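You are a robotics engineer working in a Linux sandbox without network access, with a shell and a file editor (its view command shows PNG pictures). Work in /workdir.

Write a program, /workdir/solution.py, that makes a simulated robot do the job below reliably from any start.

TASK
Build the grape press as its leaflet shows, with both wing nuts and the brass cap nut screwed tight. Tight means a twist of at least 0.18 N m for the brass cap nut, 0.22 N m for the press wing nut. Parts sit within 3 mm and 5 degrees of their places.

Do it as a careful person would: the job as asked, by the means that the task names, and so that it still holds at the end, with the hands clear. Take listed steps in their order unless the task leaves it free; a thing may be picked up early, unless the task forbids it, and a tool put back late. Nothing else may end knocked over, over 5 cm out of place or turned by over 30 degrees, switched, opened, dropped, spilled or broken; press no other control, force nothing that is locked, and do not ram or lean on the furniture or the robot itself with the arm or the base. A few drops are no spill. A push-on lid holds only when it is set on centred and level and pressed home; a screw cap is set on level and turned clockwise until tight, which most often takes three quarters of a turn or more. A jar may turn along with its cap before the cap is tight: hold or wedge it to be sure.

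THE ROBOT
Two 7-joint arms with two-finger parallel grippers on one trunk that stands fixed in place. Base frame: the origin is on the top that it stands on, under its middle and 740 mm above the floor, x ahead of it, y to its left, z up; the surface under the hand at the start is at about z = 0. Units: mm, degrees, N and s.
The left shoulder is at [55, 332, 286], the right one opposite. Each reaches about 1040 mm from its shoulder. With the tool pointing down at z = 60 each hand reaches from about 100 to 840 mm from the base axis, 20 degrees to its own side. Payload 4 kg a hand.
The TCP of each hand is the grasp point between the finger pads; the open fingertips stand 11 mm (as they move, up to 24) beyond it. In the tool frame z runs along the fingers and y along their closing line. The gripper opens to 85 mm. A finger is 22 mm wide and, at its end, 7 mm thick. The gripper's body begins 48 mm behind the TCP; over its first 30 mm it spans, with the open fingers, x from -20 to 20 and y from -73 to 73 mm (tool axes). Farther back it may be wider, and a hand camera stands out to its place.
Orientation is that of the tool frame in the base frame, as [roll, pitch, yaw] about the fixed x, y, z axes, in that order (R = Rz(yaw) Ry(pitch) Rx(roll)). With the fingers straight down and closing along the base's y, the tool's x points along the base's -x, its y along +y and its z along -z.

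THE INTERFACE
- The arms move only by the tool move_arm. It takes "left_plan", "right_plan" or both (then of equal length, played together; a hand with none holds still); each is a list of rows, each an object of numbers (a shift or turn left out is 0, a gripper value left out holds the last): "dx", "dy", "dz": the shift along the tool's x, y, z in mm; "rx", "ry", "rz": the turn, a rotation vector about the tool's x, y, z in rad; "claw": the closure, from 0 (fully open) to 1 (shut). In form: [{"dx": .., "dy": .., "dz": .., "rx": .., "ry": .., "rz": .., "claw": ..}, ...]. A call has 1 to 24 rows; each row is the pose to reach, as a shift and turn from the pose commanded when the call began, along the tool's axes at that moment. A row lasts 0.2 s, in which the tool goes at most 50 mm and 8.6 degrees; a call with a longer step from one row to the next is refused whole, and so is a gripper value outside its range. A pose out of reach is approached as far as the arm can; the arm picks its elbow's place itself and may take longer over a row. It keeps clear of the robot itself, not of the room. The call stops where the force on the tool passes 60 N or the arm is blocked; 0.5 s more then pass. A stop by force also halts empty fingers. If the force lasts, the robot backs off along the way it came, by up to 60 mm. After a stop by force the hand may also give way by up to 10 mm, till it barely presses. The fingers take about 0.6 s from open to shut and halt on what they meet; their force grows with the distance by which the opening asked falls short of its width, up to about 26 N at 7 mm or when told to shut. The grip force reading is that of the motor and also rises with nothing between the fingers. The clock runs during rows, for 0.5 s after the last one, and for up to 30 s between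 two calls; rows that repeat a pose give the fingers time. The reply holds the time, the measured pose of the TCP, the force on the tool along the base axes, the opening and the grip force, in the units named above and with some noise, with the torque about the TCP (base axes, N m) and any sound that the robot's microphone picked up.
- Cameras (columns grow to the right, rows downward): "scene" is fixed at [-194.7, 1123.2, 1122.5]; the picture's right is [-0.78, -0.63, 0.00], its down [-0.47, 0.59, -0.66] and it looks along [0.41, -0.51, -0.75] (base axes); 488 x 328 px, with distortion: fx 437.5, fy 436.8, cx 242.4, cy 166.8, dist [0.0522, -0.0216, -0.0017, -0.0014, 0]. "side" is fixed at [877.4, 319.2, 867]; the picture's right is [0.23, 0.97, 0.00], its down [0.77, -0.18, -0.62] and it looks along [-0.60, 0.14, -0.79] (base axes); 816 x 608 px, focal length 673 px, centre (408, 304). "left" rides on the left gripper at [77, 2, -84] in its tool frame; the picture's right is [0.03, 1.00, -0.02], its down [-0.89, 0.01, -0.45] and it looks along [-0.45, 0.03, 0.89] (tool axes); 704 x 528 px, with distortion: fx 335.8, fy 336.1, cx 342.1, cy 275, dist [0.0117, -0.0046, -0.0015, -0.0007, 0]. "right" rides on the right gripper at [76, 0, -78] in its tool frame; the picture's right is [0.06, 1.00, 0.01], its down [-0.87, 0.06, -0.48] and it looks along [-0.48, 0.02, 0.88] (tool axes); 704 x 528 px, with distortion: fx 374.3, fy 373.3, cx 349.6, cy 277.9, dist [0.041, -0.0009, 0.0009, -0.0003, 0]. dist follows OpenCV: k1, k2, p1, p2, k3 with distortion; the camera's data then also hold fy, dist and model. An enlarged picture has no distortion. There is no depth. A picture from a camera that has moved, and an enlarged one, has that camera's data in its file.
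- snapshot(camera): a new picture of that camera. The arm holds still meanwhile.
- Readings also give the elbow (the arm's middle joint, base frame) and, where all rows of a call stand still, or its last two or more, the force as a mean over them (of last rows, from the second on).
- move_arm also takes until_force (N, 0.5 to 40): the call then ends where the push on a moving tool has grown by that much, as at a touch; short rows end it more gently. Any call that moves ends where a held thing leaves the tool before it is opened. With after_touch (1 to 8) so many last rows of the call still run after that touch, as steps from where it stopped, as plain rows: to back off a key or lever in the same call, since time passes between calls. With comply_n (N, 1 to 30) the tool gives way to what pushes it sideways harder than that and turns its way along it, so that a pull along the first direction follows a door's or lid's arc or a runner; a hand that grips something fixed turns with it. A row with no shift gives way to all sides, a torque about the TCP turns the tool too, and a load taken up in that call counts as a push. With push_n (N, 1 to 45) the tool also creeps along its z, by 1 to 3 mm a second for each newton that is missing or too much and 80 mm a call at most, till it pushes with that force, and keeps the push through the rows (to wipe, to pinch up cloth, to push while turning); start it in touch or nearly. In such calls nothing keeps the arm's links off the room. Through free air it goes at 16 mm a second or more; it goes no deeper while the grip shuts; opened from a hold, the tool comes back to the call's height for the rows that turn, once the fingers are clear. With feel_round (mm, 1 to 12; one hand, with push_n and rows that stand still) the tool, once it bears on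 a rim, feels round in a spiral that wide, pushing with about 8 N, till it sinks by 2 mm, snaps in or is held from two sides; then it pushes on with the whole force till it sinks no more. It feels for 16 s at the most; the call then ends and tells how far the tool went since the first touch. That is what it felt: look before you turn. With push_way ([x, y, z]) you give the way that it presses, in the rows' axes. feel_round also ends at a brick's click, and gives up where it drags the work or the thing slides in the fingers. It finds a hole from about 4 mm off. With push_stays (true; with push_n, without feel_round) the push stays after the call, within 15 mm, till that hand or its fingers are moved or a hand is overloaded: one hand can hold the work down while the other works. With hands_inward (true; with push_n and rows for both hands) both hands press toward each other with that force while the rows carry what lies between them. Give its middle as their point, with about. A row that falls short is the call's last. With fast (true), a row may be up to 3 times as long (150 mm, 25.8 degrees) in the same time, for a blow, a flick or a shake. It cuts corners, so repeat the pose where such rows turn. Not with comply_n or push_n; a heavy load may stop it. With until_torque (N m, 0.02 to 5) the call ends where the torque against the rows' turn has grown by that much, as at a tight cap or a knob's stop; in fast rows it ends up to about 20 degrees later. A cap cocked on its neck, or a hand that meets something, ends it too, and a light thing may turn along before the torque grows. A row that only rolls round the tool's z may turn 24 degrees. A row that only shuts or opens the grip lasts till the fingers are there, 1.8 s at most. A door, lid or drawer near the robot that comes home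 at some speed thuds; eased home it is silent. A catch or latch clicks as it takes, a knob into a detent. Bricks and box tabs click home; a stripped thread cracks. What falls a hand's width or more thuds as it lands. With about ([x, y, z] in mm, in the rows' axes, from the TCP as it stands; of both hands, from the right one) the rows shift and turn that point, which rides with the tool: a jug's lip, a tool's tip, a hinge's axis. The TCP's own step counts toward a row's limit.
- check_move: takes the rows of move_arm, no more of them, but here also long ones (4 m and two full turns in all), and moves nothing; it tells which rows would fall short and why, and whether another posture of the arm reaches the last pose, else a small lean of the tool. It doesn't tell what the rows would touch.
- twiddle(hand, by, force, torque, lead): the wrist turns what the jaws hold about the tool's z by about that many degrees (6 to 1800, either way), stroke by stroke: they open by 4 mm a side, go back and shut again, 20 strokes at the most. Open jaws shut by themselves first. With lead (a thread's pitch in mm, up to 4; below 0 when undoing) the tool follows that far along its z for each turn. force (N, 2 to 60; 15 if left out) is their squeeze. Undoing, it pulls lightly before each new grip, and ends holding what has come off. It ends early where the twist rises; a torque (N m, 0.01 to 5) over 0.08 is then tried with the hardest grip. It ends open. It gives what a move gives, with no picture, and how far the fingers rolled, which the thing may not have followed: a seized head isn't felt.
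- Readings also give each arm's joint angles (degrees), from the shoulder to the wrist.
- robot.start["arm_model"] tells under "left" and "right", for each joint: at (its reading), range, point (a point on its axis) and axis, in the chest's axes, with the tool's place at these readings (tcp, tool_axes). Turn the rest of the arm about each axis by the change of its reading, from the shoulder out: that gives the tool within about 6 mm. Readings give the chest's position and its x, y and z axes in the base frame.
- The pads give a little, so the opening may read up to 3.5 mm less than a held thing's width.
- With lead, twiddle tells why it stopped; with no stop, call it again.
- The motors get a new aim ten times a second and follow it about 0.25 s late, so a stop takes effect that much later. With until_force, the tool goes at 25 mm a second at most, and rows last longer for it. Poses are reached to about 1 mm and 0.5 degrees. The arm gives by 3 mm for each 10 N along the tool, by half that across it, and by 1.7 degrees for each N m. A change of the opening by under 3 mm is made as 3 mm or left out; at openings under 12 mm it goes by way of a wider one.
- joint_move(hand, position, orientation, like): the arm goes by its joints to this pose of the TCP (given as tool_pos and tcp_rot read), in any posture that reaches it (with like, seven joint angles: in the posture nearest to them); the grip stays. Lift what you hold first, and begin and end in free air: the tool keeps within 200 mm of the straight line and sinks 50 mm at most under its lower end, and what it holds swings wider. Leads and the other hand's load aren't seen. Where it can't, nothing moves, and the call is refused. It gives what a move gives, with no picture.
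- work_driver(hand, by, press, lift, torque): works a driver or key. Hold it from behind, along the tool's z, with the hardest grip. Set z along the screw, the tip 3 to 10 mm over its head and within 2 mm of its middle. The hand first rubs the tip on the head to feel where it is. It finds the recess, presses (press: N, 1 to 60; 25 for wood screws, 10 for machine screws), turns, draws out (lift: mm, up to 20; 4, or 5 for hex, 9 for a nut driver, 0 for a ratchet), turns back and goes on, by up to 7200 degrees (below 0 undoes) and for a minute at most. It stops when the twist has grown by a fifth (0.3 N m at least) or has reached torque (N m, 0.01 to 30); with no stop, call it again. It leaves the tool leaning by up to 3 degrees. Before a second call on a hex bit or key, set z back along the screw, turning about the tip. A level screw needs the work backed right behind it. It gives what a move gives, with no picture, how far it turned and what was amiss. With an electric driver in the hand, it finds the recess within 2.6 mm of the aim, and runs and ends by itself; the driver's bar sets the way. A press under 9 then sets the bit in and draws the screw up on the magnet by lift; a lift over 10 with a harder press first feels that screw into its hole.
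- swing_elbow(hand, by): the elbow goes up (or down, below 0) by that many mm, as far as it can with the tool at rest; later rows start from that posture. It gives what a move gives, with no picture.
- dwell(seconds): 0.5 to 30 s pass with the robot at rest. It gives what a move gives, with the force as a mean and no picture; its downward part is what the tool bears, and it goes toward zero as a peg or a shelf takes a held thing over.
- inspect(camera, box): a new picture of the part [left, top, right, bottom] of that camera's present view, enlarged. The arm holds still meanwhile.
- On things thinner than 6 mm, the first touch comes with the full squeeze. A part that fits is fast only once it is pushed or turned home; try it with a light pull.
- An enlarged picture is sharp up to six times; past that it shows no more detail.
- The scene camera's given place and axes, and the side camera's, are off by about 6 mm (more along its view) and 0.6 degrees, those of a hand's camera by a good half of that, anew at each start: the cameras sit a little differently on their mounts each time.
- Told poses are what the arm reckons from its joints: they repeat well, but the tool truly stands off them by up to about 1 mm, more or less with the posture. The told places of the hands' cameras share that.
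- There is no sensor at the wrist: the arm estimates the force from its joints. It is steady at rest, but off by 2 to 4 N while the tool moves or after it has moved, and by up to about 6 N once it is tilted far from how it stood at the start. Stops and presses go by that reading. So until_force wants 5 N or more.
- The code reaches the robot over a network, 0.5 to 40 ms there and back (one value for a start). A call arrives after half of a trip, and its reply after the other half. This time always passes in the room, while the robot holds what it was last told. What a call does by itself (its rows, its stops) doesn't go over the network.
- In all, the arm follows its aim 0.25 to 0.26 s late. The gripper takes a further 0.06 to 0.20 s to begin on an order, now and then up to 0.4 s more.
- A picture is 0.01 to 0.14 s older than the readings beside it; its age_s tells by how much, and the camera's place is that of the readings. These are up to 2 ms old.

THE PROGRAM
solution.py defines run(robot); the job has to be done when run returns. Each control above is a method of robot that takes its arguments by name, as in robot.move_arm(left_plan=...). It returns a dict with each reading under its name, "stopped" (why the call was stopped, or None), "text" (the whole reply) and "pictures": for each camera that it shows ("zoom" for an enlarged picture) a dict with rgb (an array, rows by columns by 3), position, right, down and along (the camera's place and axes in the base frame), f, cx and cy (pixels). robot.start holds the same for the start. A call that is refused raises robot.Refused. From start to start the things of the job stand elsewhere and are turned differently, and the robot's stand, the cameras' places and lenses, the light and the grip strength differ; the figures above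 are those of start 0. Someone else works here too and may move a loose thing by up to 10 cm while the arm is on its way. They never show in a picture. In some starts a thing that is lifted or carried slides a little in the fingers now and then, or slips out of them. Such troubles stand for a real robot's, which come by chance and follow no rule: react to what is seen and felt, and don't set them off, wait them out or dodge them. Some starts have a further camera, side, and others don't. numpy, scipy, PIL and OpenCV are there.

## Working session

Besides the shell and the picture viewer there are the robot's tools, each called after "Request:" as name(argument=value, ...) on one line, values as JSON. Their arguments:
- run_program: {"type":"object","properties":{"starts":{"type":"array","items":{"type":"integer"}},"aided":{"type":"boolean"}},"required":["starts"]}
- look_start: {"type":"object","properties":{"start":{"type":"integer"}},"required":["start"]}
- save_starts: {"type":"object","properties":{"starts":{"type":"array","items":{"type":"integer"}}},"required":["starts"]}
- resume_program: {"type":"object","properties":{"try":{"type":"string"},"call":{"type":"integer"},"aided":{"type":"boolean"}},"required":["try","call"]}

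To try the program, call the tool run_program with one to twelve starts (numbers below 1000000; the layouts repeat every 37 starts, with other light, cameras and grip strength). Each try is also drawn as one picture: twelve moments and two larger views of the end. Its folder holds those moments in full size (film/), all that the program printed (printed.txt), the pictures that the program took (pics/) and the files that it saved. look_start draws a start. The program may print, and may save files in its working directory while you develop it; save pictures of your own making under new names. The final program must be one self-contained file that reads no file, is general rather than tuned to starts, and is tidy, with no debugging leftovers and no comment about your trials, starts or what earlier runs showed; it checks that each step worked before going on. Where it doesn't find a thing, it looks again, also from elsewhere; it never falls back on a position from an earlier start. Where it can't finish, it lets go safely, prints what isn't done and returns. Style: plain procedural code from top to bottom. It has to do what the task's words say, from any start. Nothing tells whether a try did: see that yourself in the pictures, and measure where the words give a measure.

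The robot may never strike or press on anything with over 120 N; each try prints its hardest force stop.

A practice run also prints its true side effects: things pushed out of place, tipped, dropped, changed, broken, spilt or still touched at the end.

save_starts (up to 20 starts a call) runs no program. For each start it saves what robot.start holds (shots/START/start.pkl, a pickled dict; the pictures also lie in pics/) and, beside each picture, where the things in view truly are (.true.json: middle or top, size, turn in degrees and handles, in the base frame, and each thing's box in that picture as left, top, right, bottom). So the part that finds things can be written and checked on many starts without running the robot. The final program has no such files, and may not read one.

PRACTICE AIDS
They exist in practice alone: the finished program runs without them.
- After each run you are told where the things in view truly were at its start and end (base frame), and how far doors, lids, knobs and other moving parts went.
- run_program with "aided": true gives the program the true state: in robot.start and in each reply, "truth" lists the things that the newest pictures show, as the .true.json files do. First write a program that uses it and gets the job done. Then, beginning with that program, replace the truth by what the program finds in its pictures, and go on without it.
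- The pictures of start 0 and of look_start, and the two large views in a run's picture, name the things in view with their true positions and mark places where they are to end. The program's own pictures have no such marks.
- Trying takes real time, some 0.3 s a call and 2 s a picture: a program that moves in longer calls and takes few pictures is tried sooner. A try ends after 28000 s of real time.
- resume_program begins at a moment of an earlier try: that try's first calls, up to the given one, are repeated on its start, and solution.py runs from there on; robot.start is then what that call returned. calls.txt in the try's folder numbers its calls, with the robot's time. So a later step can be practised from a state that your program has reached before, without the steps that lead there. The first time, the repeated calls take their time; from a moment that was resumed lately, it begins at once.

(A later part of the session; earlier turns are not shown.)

```bash
cd /workdir && cat src/g_plan.py; ls dev; cat dev/lib.py dev/mkres.py dev/p.sh dev/ed.py
```

```text
# ---------------------------------------------------------------- choosing grips

HOVER = 85
UNFIT = 1000


@functools.cache
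def cloud(name):
    """Points all over a part, for keeping clear of it."""
    points = np.vstack([outline(SHAPES[name], np.array(eye))[0] for eye in ((1e4, 0, 0), (0, 1e4, 0))])
    return points[np.unique((points / 4).round(), axis=0, return_index=True)[1]]


def obstacles(job, but=None):
    leaflet = [(0.55 * z - 5, y, z) for z in range(0, 310, 12) for y in range(-228, 229, 12)]
    return np.vstack([COLUMNS.points, apply(job.leaflet, leaflet)]
                     + [apply(sized(job, thing.pose), cloud(thing.name)) for thing in job.things if thing is not but])


def clearance(tool, width, points):
    """The distance from the gripper to the nearest of the points that stand higher than its fingertips."""
    lowest = apply(tool, [(x, 0, fingertip(width)) for x in (-11, 11)])[:, 2].min()
    local = apply(inv(tool), points[points[:, 2] > lowest])
    local = local[(abs(local[:, :2]) < (125, 95)).all(1)]
    return min((local @ solid.planes[:, :3].T + solid.planes[:, 3]).max(1).min(initial=20) for solid in fingers(width).solids + WRIST_SOLIDS)


def is_hemmed_in(hand, tool, width):
    """Whether the arm would meet the other arm or the mast at a tool pose, or the gripper would on its way up."""
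    shoulder, other = SHOULDER[hand][:2], SHOULDER[hand][:2] * (1, -1)
    arm = np.linspace(shoulder, apply(tool, (0, 0, -WRIST_TO_TCP))[:2], 30)
    if norm(arm - other, axis=1).min() < 115 or norm(arm - (-110, 0), axis=1).min() < 110:
        return True
    points = COLUMNS.points[(norm(COLUMNS.points[:, :2] - tool[:2, 3], axis=1) < 250)
                            & ((norm(COLUMNS.points[:, :2] - shoulder, axis=1) > 100) | (COLUMNS.points[:, 2] < 400))]
    polar = to_polar(hand, tool)
    return len(points) > 0 and any(clearance(from_polar(hand, raised(hand, polar, height)), width, points) < 0
                                   for height in np.linspace(150, TRAVEL_HEIGHT, 4))


def awkwardness(job, hand, tool, width, points, rise):
    """The cost of working at a tool pose, from which the hand must be able to back off and to rise."""
    lean = lean_of(tool @ DOWN)
    if lean > 52:
        return UNFIT
    poses = [tool, tool @ shift(z=-HOVER), shift(z=rise) @ tool]
    slack = min(leeway(hand, pose) for pose in poses)
    if slack < 0:
        return UNFIT
    gap = min(clearance(pose, width, points) for pose in poses + [tool @ shift(z=-HOVER / 2)])
    if gap < 1 or is_hemmed_in(hand, poses[1], width):
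        return UNFIT
    clutter = np.vstack([job.clutter + (0, 0, z) for z in (20, 45)])
    failures = sum(other == hand and norm((pose - tool)[:3] / (0.4, 0.4, 0.2, 30)) < 1.5 for other, pose in job.failed)
    return ((lean / 15) ** 2 + (max(0, 15 - slack) / 10) ** 2 + 20 / gap - 1 + (20 - clearance(tool, width, clutter)) / 15
            + 8 * failures)


def grasps(job, name):
    """All the ways to hold a part: the tool's pose in the part's frame, and the width between the fingers."""
    for place in PARTS[name].grips:
        width = place.width * job.size
        for yaw, tilt in itertools.product(place.yaws, (0, -10, 10, -20, 20, -32, 32, -45, 45)):
            inset = min(place.room * job.size / (np.cos(np.radians(tilt)) + abs(np.sin(np.radians(tilt)))), 13)
            corner = max(0, 11 - inset) * np.clip(tilt / 25, -1, 1)
            tool = shift(*place.centre * job.size) @ turn(z=yaw) @ turn(y=tilt) @ DOWN @ shift(-corner, 0, inset - fingertip(width))
            yield Record(tool=tool, tilt=tilt, width=width, open=round(width + 14))


def best_plan(job, part, source, goal, screwed=False):
    """The least awkward hand and grasp that take a part from one pose to another. A screwed part needs room to turn."""
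    points = obstacles(job, but=part)
    costs = {}

    def cost_at(hand, tool, width, rise):
        key = hand, width, (tool.round(2) + 0).tobytes()
        if key not in costs:
            costs[key] = awkwardness(job, hand, tool, width, points[norm(points[:, :2] - tool[:2, 3], axis=1) < 130 + points[:, 2]], rise)
        return costs[key]

    goals = [goal @ turn(z=yaw) for yaw in ((0, 180) if PARTS[part.name].period and not screwed else ANY_YAW)]
    best = Record(cost=UNFIT, part=part)
    for grasp, hand in itertools.product(sorted(grasps(job, part.name), key=lambda grasp: abs(grasp.tilt)), SIDE):
        if screwed and (grasp.tilt or grasp.width > 35) or (grasp.tilt / 15) ** 2 > best.cost:
            continue
        taking = cost_at(hand, source @ grasp.tool, grasp.open, 40) + 0.3 * (hand != job.hand)
        for end in goals:
            if taking < best.cost:
                cost = taking + max(cost_at(hand, end @ turn(z=-angle) @ grasp.tool, grasp.open, PARTS[part.name].lead + 25)
                                    for angle in range(0, 201 if screwed else 1, 40))
                if cost < best.cost:
                    best = Record(cost=cost, part=part, hand=hand, grasp=grasp, goal=end, seat=None)
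    return best


def free_places(job, part, goal):
    """Places to set a part down between the hand that is nearest to it and the hand that is nearest to its goal."""
    if part.name == "stave":
        rack = next(thing for thing in job.things if thing.name == "rack")
        seats = [placed_on(job, rack.pose, seat) for seat in RACK_SEATS]
        return [seat for seat in seats if all(apart(seat, thing.pose) > 30 for thing in job.things if thing.name == "stave")]
    points = np.vstack([obstacles(job, but=part), job.clutter])
    among = ConvexHull([thing.pose[:2, 3] for thing in job.things] + [job.leaflet[:2, 3]] + [SHOULDER[hand][:2] for hand in SIDE]).equations
    shoulders = [min(SHOULDER.values(), key=lambda shoulder: norm(shoulder[:2] - pose[:2, 3])) for pose in (part.pose, goal)]

    def cost(spot):
        room = norm(points[:, :2] - spot[:2], axis=1).min() - PARTS[part.name].radius
        stretch = max(abs(norm(shoulder[:2] - spot[:2]) - 480) for shoulder in shoulders)
        return UNFIT if room < 15 or (among @ (*spot[:2], 1)).max() > 0 else (stretch / 130) ** 4 + 60 / room

    spots = sorted(spots_round(job.base.pose[:3, 3], 500, 25), key=cost)[:4]
    yaws = range(0, 180, 45) if PARTS[part.name].period else [0]
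    return [shift(*spot) @ turn(z=yaw) for spot in spots if cost(spot) < UNFIT for yaw in yaws]



def plan_for(job, name, seat):
    """How to bring a loose part to a seat, or to a better place on its way there if that is too awkward."""
    goal, screwed = placed_on(job, job.base.pose, seat), "nut" in name
    loose = [thing for thing in job.things if thing.name == name and thing.seat is None]
    plans = []
    for part in sorted(loose, key=lambda part: min([apart(part.pose, other.pose) for other in loose if other is not part] + [35])):
        plans.append(best_plan(job, part, part.pose, goal, screwed))
        if plans[-1].cost < 7:
            break
    best = min(plans, key=lambda plan: plan.cost)
    best.seat, least = seat, best.cost
    for part in sorted(loose, key=lambda part: part is not best.part):
        for place in free_places(job, part, goal) if least > 16 else []:
            onward = best_plan(job, part, place, goal, screwed).cost + 8
            if onward < least:
                relay = best_plan(job, part, part.pose, place)
                if relay.cost + onward < least:
                    best, least = relay, relay.cost + onward
    if least >= UNFIT:
        raise Stuck(f"the {name} is out of reach")
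    return best
basic.py
dims.py
e1.py
e2.py
e3.py
e3head.py
e4.py
e5.py
ed.py
kin.py
lib.py
mkres.py
models0.py
ortho_all.py
ov.py
p.sh
smoke.py
smoke.sh
t1.py
t10.py
t11.py
t12.py
t13.py
t2.py
t3.py
t4.py
t5.py
t6.py
t7.py
t8.py
t9.py
v.py
x_log.py
x_survey.py
import sys,glob,json,pickle,time;sys.path.insert(0,"/workdir")
for f_ in sorted(glob.glob('/workdir/src/*.py')): exec(compile(open(f_).read(),f_,'exec'))
from mont import mont
np.set_printoptions(suppress=True,linewidth=200,precision=2)
def load(f):
    p=json.load(open(f[:-4]+'.json'));p['rgb']=cv2.imread(f)[...,::-1].copy()
    image=cv2.GaussianBlur(np.log(np.float32(p['rgb'])+20),(0,0),0.8);F=edge_field(image)
    return Record(pose=camera_pose(p),focal=p['f'],centre=np.array([p['cx'],p['cy']]),rgb=p['rgb'],image=image,edges=np.dstack([F.real,F.imag,abs(F)]),grain=4*np.median(abs(F))+2e-5,file=f)
def truth(S):
    pts={}
    for f in glob.glob(f'/workdir/shots/{S%37}/pics/*.true.json'):
        t=json.load(open(f));t=t if isinstance(t,list) else t.get('things',t)
        for o in t: pts[(o['name'],tuple(o['centre']))]=o
    return list(pts.values())
def draw(job,pic,name,pose,im=None,col=(0,255,0),k=1,screens=()):
    if im is None: im=cv2.resize(pic.rgb[...,::-1].copy(),None,fx=k,fy=k)
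    T=sized(job,pose);eye=pic.pose[:3,3];P=apply(T,outline(SHAPES[name],apply(inv(T),eye))[0]);P=P[~hidden_by([(SHAPES[name],T),*screens],P,eye)]
    for u in project(pic,P): cv2.circle(im,tuple(np.round(((u+.5)*k-.5)*16).astype(int)),12,col,-1,cv2.LINE_AA,4)
    return im
def crop(pic,P,rad,size=120,im=None):
    u=project(pic,P);r=rad*pic.focal/norm(P-pic.pose[:3,3]);k=size/2/r
    return cv2.warpAffine(pic.rgb[...,::-1].copy() if im is None else im,np.array([[k,0,size/2-k*u[0]],[0,k,size/2-k*u[1]]]),(size,size))
def opened(run):
    run=glob.glob(f'/workdir/runs/{run}')[0];L=pickle.load(open(run+'/log.pkl','rb'));job=Record(**L['job']);F=sorted(glob.glob(run+'/pics/*zoom.png'),key=lambda f:int(f.split('/')[-1].split('_')[0]))
    F=F[len(F)-len(L['pics']):]
    def pic(n):
        p=load(F[n]);d=L['pics'][n];p.tool=d['tool'];p.hand=d['hand'];p.pose=d['tool']@job.cameras[p.hand].mount;p.pose0=d['pose'];p.fingers=(fingers(round(d['w'])),p.tool);p.n=n;p.things=d['things'];return p
    return job,L,pic
def ps(T): return '(%.1f %.1f %.1f y%.1f l%.1f)'%(*T[:3,3],yaw_of(T),lean_of(T) if T[2,2]>-.3 else 180-lean_of(T))
"""python3 dev/mkres.py RUN STEP|end script.py : builds solution.py that resumes with the job state of that run"""
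import sys,base64,subprocess,zlib
exec(open('/workdir/dev/lib.py').read())
L=pickle.load(open(glob.glob(f'/workdir/runs/{sys.argv[1]}')[0]+'/log.pkl','rb'))
if sys.argv[2]=='end': J=pickle.dumps(L['job']);print('calls',L.get('calls'))
else:
    c,J=L['snaps'][int(sys.argv[2])];print('resume at call',c)
open('/workdir/tmp/x_res.py','w').write(f'''
import base64 as _b,zlib as _z,pickle as _pk
_STEP={sys.argv[2]!r}
def _state(robot):
    job=Record(**_pk.loads(_z.decompress(_b.b64decode({base64.b64encode(zlib.compress(J))!r}))))
    job.robot=robot;job.reading=robot.start
    if 'left_tool_pos' not in job.reading: job.reading=robot.dwell(seconds=0.5)
    _L.job=job
    return job
'''+open(sys.argv[3]).read())
subprocess.run(['/workdir/mk.sh','tmp/x_res.py','dev/x_log.py'])
#!/bin/sh
# dev/p.sh RUN [pattern]
grep -v '^ *$' /workdir/runs/$1/printed.txt | cut -c1-${W:-170}
def sub(f,a,b,n=1):
    f='/workdir/'+f;s=open(f).read();assert s.count(a)>=1,('missing',a);assert n==0 or s.count(a)==n,('count',s.count(a),a);open(f,'w').write(s.replace(a,b))
def fn(f,name,new):
    """replace top-level function"""
    import re
    f='/workdir/'+f;s=open(f).read();a=s.index('\ndef '+name+'(')+1;m=re.search(r'\n\n\n(?=\S)',s[a:]);b=a+m.start() if m else len(s.rstrip('\n'))
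    s=s[:a]+new.strip('\n')+s[b:] if new.strip() else s[:a].rstrip('\n')+s[b:]
    open(f,'w').write(s)
```

Request:
run_program(starts=[1,3,9,18])

```text
start 1: the program ran to its end; ended at 568 s after 389 calls; force stops 0; side effects: none; picture: runs/025_start1/film.png
truly, at the start (base frame, mm): grape press base middle [365.0, 41.0, 88.0], turned -122.0 degrees; strainer disc middle [104.0, 116.0, 7.0], turned -154.0 degrees; oak stave middle [660.0, 360.0, 53.0], turned -62.0 degrees; oak stave middle [625.0, 342.0, 53.0], turned -62.0 degrees; oak stave middle [590.0, 324.0, 53.0], turned 117.0 degrees; oak stave middle [555.0, 305.0, 53.0], turned -62.0 degrees; oak stave middle [520.0, 287.0, 53.0], turned -62.0 degrees; oak stave middle [632.0, 416.0, 53.0], turned -62.0 degrees; oak stave middle [596.0, 397.0, 53.0], turned 118.0 degrees; oak stave middle [561.0, 379.0, 53.0], turned -62.0 degrees; oak stave middle [526.0, 361.0, 53.0], turned -64.0 degrees; oak stave middle [491.0, 342.0, 53.0], turned -62.0 degrees; basket hoop middle [499.0, -228.0, 12.0], turned 96.0 degrees; press crossbar middle [301.0, 303.0, 44.0], turned -10.0 degrees; spindle handle middle [547.0, 94.0, 3.0], turned 103.0 degrees; thick washer middle [356.0, -105.0, 0.0], turned 32.0 degrees
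truly, at the end (base frame, mm): grape press base middle [365.0, 41.0, 88.0], turned -122.0 degrees; strainer disc middle [373.0, 36.0, 36.0], turned 14.0 degrees; oak stave middle [402.0, 82.0, 72.0], turned 148.0 degrees; oak stave middle [625.0, 342.0, 53.0], turned -62.0 degrees; oak stave middle [338.0, 77.0, 72.0], turned 41.0 degrees; oak stave middle [555.0, 305.0, 53.0], turned -62.0 degrees; oak stave middle [520.0, 287.0, 53.0], turned -62.0 degrees; oak stave middle [345.0, -11.0, 72.0], turned -32.0 degrees; oak stave middle [596.0, 397.0, 53.0], turned 118.0 degrees; oak stave middle [561.0, 379.0, 53.0], turned -62.0 degrees; oak stave middle [526.0, 361.0, 53.0], turned -64.0 degrees; oak stave middle [491.0, 342.0, 53.0], turned -62.0 degrees; basket hoop middle [499.0, -228.0, 12.0], turned 96.0 degrees; press crossbar middle [301.0, 303.0, 44.0], turned -10.0 degrees; spindle handle middle [547.0, 94.0, 3.0], turned 103.0 degrees; thick washer middle [356.0, -105.0, 0.0], turned 32.0 degrees

start 3: the program ran to its end; ended at 1155 s after 723 calls; force stops 0; side effects: none; picture: runs/025_start3/film.png
truly, at the start (base frame, mm): grape press base middle [296.0, -35.0, 90.0], turned -96.0 degrees; strainer disc middle [530.0, -290.0, 10.0], turned -76.0 degrees; oak stave middle [447.0, 252.0, 55.0], turned -52.0 degrees; oak stave middle [479.0, 275.0, 55.0], turned -57.0 degrees; oak stave middle [511.0, 298.0, 55.0], turned 126.0 degrees; oak stave middle [558.0, 329.0, 55.0], turned 126.0 degrees; oak stave middle [575.0, 344.0, 55.0], turned 126.0 degrees; oak stave middle [483.0, 201.0, 55.0], turned 126.0 degrees; oak stave middle [515.0, 225.0, 55.0], turned 126.0 degrees; oak stave middle [547.0, 248.0, 55.0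], turned 126.0 degrees; oak stave middle [579.0, 271.0, 55.0], turned 126.0 degrees; oak stave middle [611.0, 294.0, 55.0], turned 126.0 degrees; basket hoop middle [61.0, -156.0, 14.0], turned 180.0 degrees; press crossbar middle [241.0, 192.0, 46.0], turned -149.0 degrees; spindle handle middle [411.0, -166.0, 6.0], turned -142.0 degrees; thick washer middle [256.0, -437.0, 3.0], turned -169.0 degrees
truly, at the end (base frame, mm): grape press base middle [295.0, -36.0, 90.0], turned -96.0 degrees; strainer disc middle [305.0, -37.0, 38.0], turned -57.0 degrees; oak stave middle [256.0, -15.0, 74.0], turned 66.0 degrees; oak stave middle [270.0, -76.0, 74.0], turned -42.0 degrees; oak stave middle [299.0, -91.0, 74.0], turned 174.0 degrees; oak stave middle [311.0, 16.0, 74.0], turned -6.0 degrees; oak stave middle [342.0, 3.0, 74.0], turned 138.0 degrees; oak stave middle [279.0, 9.0, 74.0], turned 30.0 degrees; oak stave middle [253.0, -48.0, 74.0], turned 102.0 degrees; oak stave middle [355.0, -60.0, 74.0], turned -114.0 degrees; oak stave middle [332.0, -83.0, 74.0], turned -150.0 degrees; oak stave middle [359.0, -26.0, 74.0], turned 102.0 degrees; basket hoop middle [307.0, -35.0, 124.0], turned 83.0 degrees; press crossbar middle [305.0, -37.0, 154.0], turned -96.0 degrees; spindle handle middle [411.0, -166.0, 6.0], turned -142.0 degrees; thick washer middle [315.0, 59.0, 168.0], turned -57.0 degrees

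start 9: the program ran to its end; ended at 1725 s after 904 calls; force stops 0; side effects: none; picture: runs/025_start9/film.png
truly, at the start (base frame, mm): grape press base middle [162.0, 560.0, 94.0], turned -90.0 degrees; strainer disc middle [-18.0, 439.0, 10.0], turned 155.0 degrees; oak stave middle [-10.0, 800.0, 57.0], turned -84.0 degrees; oak stave middle [31.0, 802.0, 57.0], turned 93.0 degrees; oak stave middle [90.0, 805.0, 57.0], turned 92.0 degrees; oak stave middle [114.0, 806.0, 57.0], turned 93.0 degrees; oak stave middle [155.0, 808.0, 57.0], turned 93.0 degrees; oak stave middle [-7.0, 735.0, 57.0], turned -85.0 degrees; oak stave middle [34.0, 737.0, 57.0], turned 93.0 degrees; oak stave middle [75.0, 739.0, 57.0], turned 93.0 degrees; oak stave middle [117.0, 741.0, 57.0], turned 93.0 degrees; oak stave middle [158.0, 743.0, 57.0], turned 93.0 degrees; basket hoop middle [373.0, 376.0, 14.0], turned -66.0 degrees; press crossbar middle [293.0, 793.0, 48.0], turned -66.0 degrees; spindle handle middle [348.0, 627.0, 5.0], turned -178.0 degrees; thick washer middle [160.0, 340.0, 2.0], turned -106.0 degrees
truly, at the end (base frame, mm): grape press base middle [162.0, 560.0, 94.0], turned -91.0 degrees; strainer disc middle [172.0, 561.0, 40.0], turned 16.0 degrees; oak stave middle [172.0, 503.0, 77.0], turned -180.0 degrees; oak stave middle [118.0, 578.0, 77.0], turned 71.0 degrees; oak stave middle [173.0, 617.0, 77.0], turned -180.0 degrees; oak stave middle [227.0, 577.0, 77.0], turned 108.0 degrees; oak stave middle [226.0, 543.0, 77.0], turned 71.0 degrees; oak stave middle [139.0, 515.0, 77.0], turned 143.0 degrees; oak stave middle [118.0, 543.0, 77.0], turned 107.0 degrees; oak stave middle [205.0, 514.0, 77.0], turned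 36.0 degrees; oak stave middle [207.0, 606.0, 77.0], turned 144.0 degrees; oak stave middle [140.0, 606.0, 77.0], turned 35.0 degrees; basket hoop middle [172.0, 561.0, 129.0], turned -90.0 degrees; press crossbar middle [171.0, 561.0, 161.0], turned 89.0 degrees; spindle handle middle [171.0, 561.0, 196.0], turned -91.0 degrees; thick washer middle [173.0, 661.0, 175.0], turned 42.0 degrees

start 18: the program ran to its end; ended at 1453 s after 777 calls; force stops 0; side effects: none; picture: runs/025_start18/film.png
truly, at the start (base frame, mm): grape press base middle [231.0, -60.0, 94.0], turned 172.0 degrees; strainer disc middle [288.0, -215.0, 10.0], turned -106.0 degrees; oak stave middle [100.0, 192.0, 57.0], turned 108.0 degrees; oak stave middle [139.0, 205.0, 57.0], turned 108.0 degrees; oak stave middle [179.0, 217.0, 57.0], turned 108.0 degrees; oak stave middle [218.0, 230.0, 57.0], turned 108.0 degrees; oak stave middle [275.0, 246.0, 57.0], turned 106.0 degrees; oak stave middle [120.0, 130.0, 57.0], turned 108.0 degrees; oak stave middle [159.0, 143.0, 57.0], turned -72.0 degrees; oak stave middle [198.0, 155.0, 57.0], turned 111.0 degrees; oak stave middle [238.0, 168.0, 57.0], turned 105.0 degrees; oak stave middle [277.0, 180.0, 57.0], turned -71.0 degrees; basket hoop middle [465.0, -314.0, 14.0], turned -125.0 degrees; press crossbar middle [258.0, 343.0, 48.0], turned 172.0 degrees; spindle handle middle [426.0, -36.0, 5.0], turned -112.0 degrees; thick washer middle [457.0, -123.0, 2.0], turned -31.0 degrees
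truly, at the end (base frame, mm): grape press base middle [231.0, -60.0, 94.0], turned 172.0 degrees; strainer disc middle [230.0, -71.0, 39.0], turned -174.0 degrees; oak stave middle [285.0, -78.0, 76.0], turned 82.0 degrees; oak stave middle [205.0, -122.0, 76.0], turned -26.0 degrees; oak stave middle [188.0, -31.0, 76.0], turned 46.0 degrees; oak stave middle [254.0, -19.0, 76.0], turned -26.0 degrees; oak stave middle [271.0, -110.0, 76.0], turned 46.0 degrees; oak stave middle [173.0, -63.0, 76.0], turned 82.0 degrees; oak stave middle [239.0, -127.0, 76.0], turned -169.0 degrees; oak stave middle [180.0, -97.0, 76.0], turned 118.0 degrees; oak stave middle [219.0, -14.0, 76.0], turned -170.0 degrees; oak stave middle [278.0, -44.0, 77.0], turned -62.0 degrees; basket hoop middle [228.0, -71.0, 129.0], turned 172.0 degrees; press crossbar middle [230.0, -71.0, 160.0], turned 172.0 degrees; spindle handle middle [230.0, -71.0, 195.0], turned 172.0 degrees; thick washer middle [329.0, -85.0, 175.0], turned 0.0 degrees
```

```bash
cd /workdir && W=190 dev/p.sh 025_start1 | tail -42; echo ......; W=190 dev/p.sh 025_start3 | tail -42
```

```text
   held p80 0.63 [-2.8 -0.6 -3.5] [ 0.1  1.  -0.7] w -0.2
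   base p81 0.50 sh 0.70 [-0.3 -0.   0.1] [-0. -0. -0.]
   short 1.4 [ 0.2 -0. ]
   sight p82 True 0.64 [ 0.6 -0.3  3.5] [-0.2 -0.   0.1]
[t467 w404 p83] TAKE stave (337.0 76.9 28.1 y-139.5 l0.2) left cost 0.0 w 9 tool (337.3 76.6 119.8 y-139.5 l0.2) -> (337.7 77.0 116.3 y-139.5 l0.0)
   sight p83 True 0.66 [ 0.6 -0.1  0.4] [-0.  -0.2 -0.1]
   held p84 0.65 [ 3.1  0.2 -1.6] [-0.1 -1.7  0.2] w 13.3
   took t479.0 True w -0.2 39.5 [0.7, 1.0, -1.7]
   held p85 0.61 [-0.4  0.1 -0.4] [-0.4 -0.1 -0.1] w -0.2
   base p86 0.49 sh 0.70 [ 0.1  0.2 -0. ] [ 0. -0. -0.]
   !send c311 t485.4 left 9 until_force row 5: touch (337.6 76.3 138.4 y-139.9 l1.9) 
   short 20.0 [ 0.5 -1. ]
   held p87 0.64 [-3.4  0.4 -0.8] [ 0.   1.6 -1. ] w -0.2
   base p88 0.50 sh 0.71 [-0.2  0.1 -0. ] [ 0. -0.  0.]
   short 0.7 [-0.5  0.4]
   sight p89 True 0.68 [0.7 0.  2.9] [-0.2  0.1  0.8]
[t493 w427 p90] TAKE stave (336.9 76.6 27.4 y-138.6 l0.3) left cost 0.0 w 9 tool (337.1 76.2 119.1 y-138.6 l0.3) -> (337.4 77.1 116.2 y-139.5 l0.0)
   sight p90 True 0.65 [ 0.8 -0.2  0.6] [ 0.  -0.4 -0.3]
   held p91 0.62 [ 2.6  0.6 -1.6] [-0.1 -1.5  0.1] w 14.1
   took t504.3 True w -0.2 39.5 [1.0, 0.2, -1.5]
   held p92 0.65 [-3.3  0.3 -1.3] [0.3 1.3 0.1] w -0.2
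   base p93 0.49 sh 0.70 [ 0.2 -0.2  0.1] [-0. -0.  0.]
   short 0.5 [ 0.3 -0.1]
   sight p94 True 0.61 [ 1.  -0.6  3.8] [-0.5  0.   0.2]
[t515 w448 p95] TAKE stave (336.6 77.0 28.4 y-139.4 l0.5) left cost 0.0 w 9 tool (337.1 76.3 120.2 y-139.4 l0.5) -> (337.7 77.1 116.3 y-139.5 l0.0)
   sight p95 True 0.68 [0.5 0.2 0.3] [ 0.  -0.3 -0.3]
   held p96 0.63 [ 2.   0.5 -2.2] [-0.1 -1.4  0. ] w 13.3
   took t526.7 True w -0.2 39.6 [0.3, 0.9, -1.0]
   held p97 0.64 [-2.8  0.3 -1. ] [0.2 1.2 0. ] w -0.2
   base p98 0.49 sh 0.71 [ 0.2 -0.1 -0.1] [ 0. -0. -0.]
   short 0.8 [-0.2 -0.2]
   sight p99 True 0.66 [ 1.2 -1.   3.5] [-0.2 -0.1  0.2]
[t537 w467 p100] TAKE stave (336.4 77.2 28.0 y-139.7 l0.3) left cost 0.0 w 9 tool (336.8 77.0 119.8 y-139.7 l0.3) -> (337.9 77.2 116.2 y-139.5 l0.0)
   sight p100 True 0.67 [-0.   0.5  0.4] [ 0.2  0.2 -0.3]
   held p101 0.63 [ 2.8  0.4 -1.8] [-0.  -1.8  0.1] w 13.8
   took t548.7 True w -0.2 40.1 [0.3, 0.4, -1.0]
   held p102 0.59 [-2.4  0.2 -4.4] [ 0.   0.8 -0.9] w -0.2
   base p103 0.50 sh 0.69 [-0.3  0.1  0. ] [ 0. -0.  0.]
   short 1.0 [ 0.2 -0.6]
   sight p104 True 0.65 [ 1.  -0.1  3.9] [-0.4 -0.   0.8]
Not done: the stave could not be fitted
[t568 w491 p105] END
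......
#15 call 526 wing nut
[t796 w723 p137] TAKE wing nut (351.4 -346.6 -1.7 y12.5 l0.0) left cost 0.9 w 45 tool (351.1 -345.1 24.1 y-77.5 l10.0) -> (429.9 87.2 24.4 y90.0 l10.0)
   sight p137 True 0.78 [-0.5 -0.5 -0.2] [ 0.   0.  -0.1]
   held p138 0.71 [-0.1 -0.2  0.6] [-0.2 -0.  -0.1] w 13.9
   took t812.4 True w -0.2 36.5 [-0.7, -0.1, -1.3]
   held p139 0.77 [ 0.4  0.2 -0.8] [-0.2 -0.   0. ] w -0.2
   short -0.5 [0.1 0.3]
   sight p140 True 0.74 [-0.  -0.3 -0.3] [-0.   0.   0.1]
[t829 w751 p141] TAKE wing nut (430.0 89.1 -1.7 y179.7 l0.0) left cost 0.5 w 21 tool (430.0 89.1 24.4 y-0.3 l0.0) -> (314.5 58.7 197.3 y24.3 l0.1)
   sight p141 True 0.75 [-0.3  0.5 -0.1] [-0.  -0.   0.2]
   held p142 0.73 [-0.4  0.   0.3] [-0.1  0.3 -0.2] w 14.4
   took t846.0 True w -0.1 36.7 [0.4, 0.2, -2.2]
   held p143 0.69 [-0.4  0.2  0.1] [-0.  -0.2 -0. ] w -0.1
   base p144 0.48 sh 0.30 [ 0.5 -0.1  0.2] [-0.  0.  0.]
   !send c566 t855.2 left 6 until_force row 5: touch (315.2 59.8 207.1 y24.7 l0.2) 
   short 10.2 [0.5 0.4]
   !send c651 t1031.5 left 24 about until_torque row 22: torque (314.5 59.6 196.5 y-130.4 l0.1) 
   !send c663 t1054.5 left 24 about until_torque row 6: torque (315.1 59.2 196.3 y-19.8 l0.4) 
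   !send c669 t1062.5 left 24 about until_torque row 6: torque (315.4 59.1 196.5 y-19.7 l0.4) 
   tight True 10.0/0/67 9.4/1/69 8.4/0/69 7.8/0/67 7.0/0/68 6.1/0/68 5.7/0/67 4.9/0/70 4.2/0/63 3.3/0/69 2.8/0/68 2.0/0/70 1.2/0/71 0.2/0/67 -0.3/26/67 -0.1/36/70 -0.2/36/55 -0.2/35/61
   sight p163 True 0.76 [-0.6  0.4 -0.8] [ 0.3 -0.1  0.2]
#16 call 674 wing nut
[t1066 w1188 p164] TAKE wing nut (111.9 57.3 -1.7 y-82.4 l0.0) right cost 1.2 w 45 tool (113.4 57.6 24.2 y7.6 l10.0) -> (431.2 90.3 24.6 y45.0 l10.0)
   straighten left (315.0 59.2 359.9 y-19.5 l0.6) [105  37 107  90 -36 100  18] [ 44   8  -3  88   0  84 -27] None 5.6s
   sight p164 True 0.66 [-0.1 -0.1  0.1] [0. 0. 0.]
   held p165 0.59 [0.3 0.7 0.7] [ 0.4  0.  -0.2] w 14.3
   took t1094.6 True w -0.2 36.3 [0.8, -0.2, -1.5]
   held p166 0.31 [-0.6  0.6  0.8] [ 1.1  0.7 10.5] w -0.5
   short 1.7 [-0.1  0. ]
   sight p167 True 0.72 [-1.7 -0.7  0.1] [  0.    0.  -10.5]
[t1110 w1224 p168] TAKE wing nut (428.4 90.0 -1.1 y-55.7 l0.0) right cost 0.8 w 21 tool (428.4 90.0 25.1 y-55.7 l0.0) -> (295.8 -131.1 197.3 y104.3 l0.1)
   sight p168 True 0.75 [-0.2  0.5 -0.3] [ 0.   0.  -0.1]
   held p169 0.74 [ 0.4 -0.   0.8] [ 0.  -0.1  0.1] w 14.4
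   took t1126.7 True w -0.1 37.0 [0.8, -0.9, -2.1]
   held p170 0.71 [-0.3  0.2 -0.7] [ 0.1 -0.1 -0.2] w -0.1
   base p171 0.26 sh 0.09 [-0.2  0.5 -0. ] [-0.  -0.  -0.4]
   !send c716 t1139.1 right 6 until_force row 5: touch (294.4 -131.1 207.2 y103.9 l0.6) 
   short 10.5 [-0.3 -0. ]
   !send c717 t1140.0 right 1 row 1: the held thing left the tool (294.3 -130.7 231.5 y103.9 l0.8) 
   sight p172 True 0.46 [ 0.6  2.5 -0.1] [-0.2  0.1  0. ]
Not done: the wing nut is out of reach
[t1155 w1269 p173] END
```

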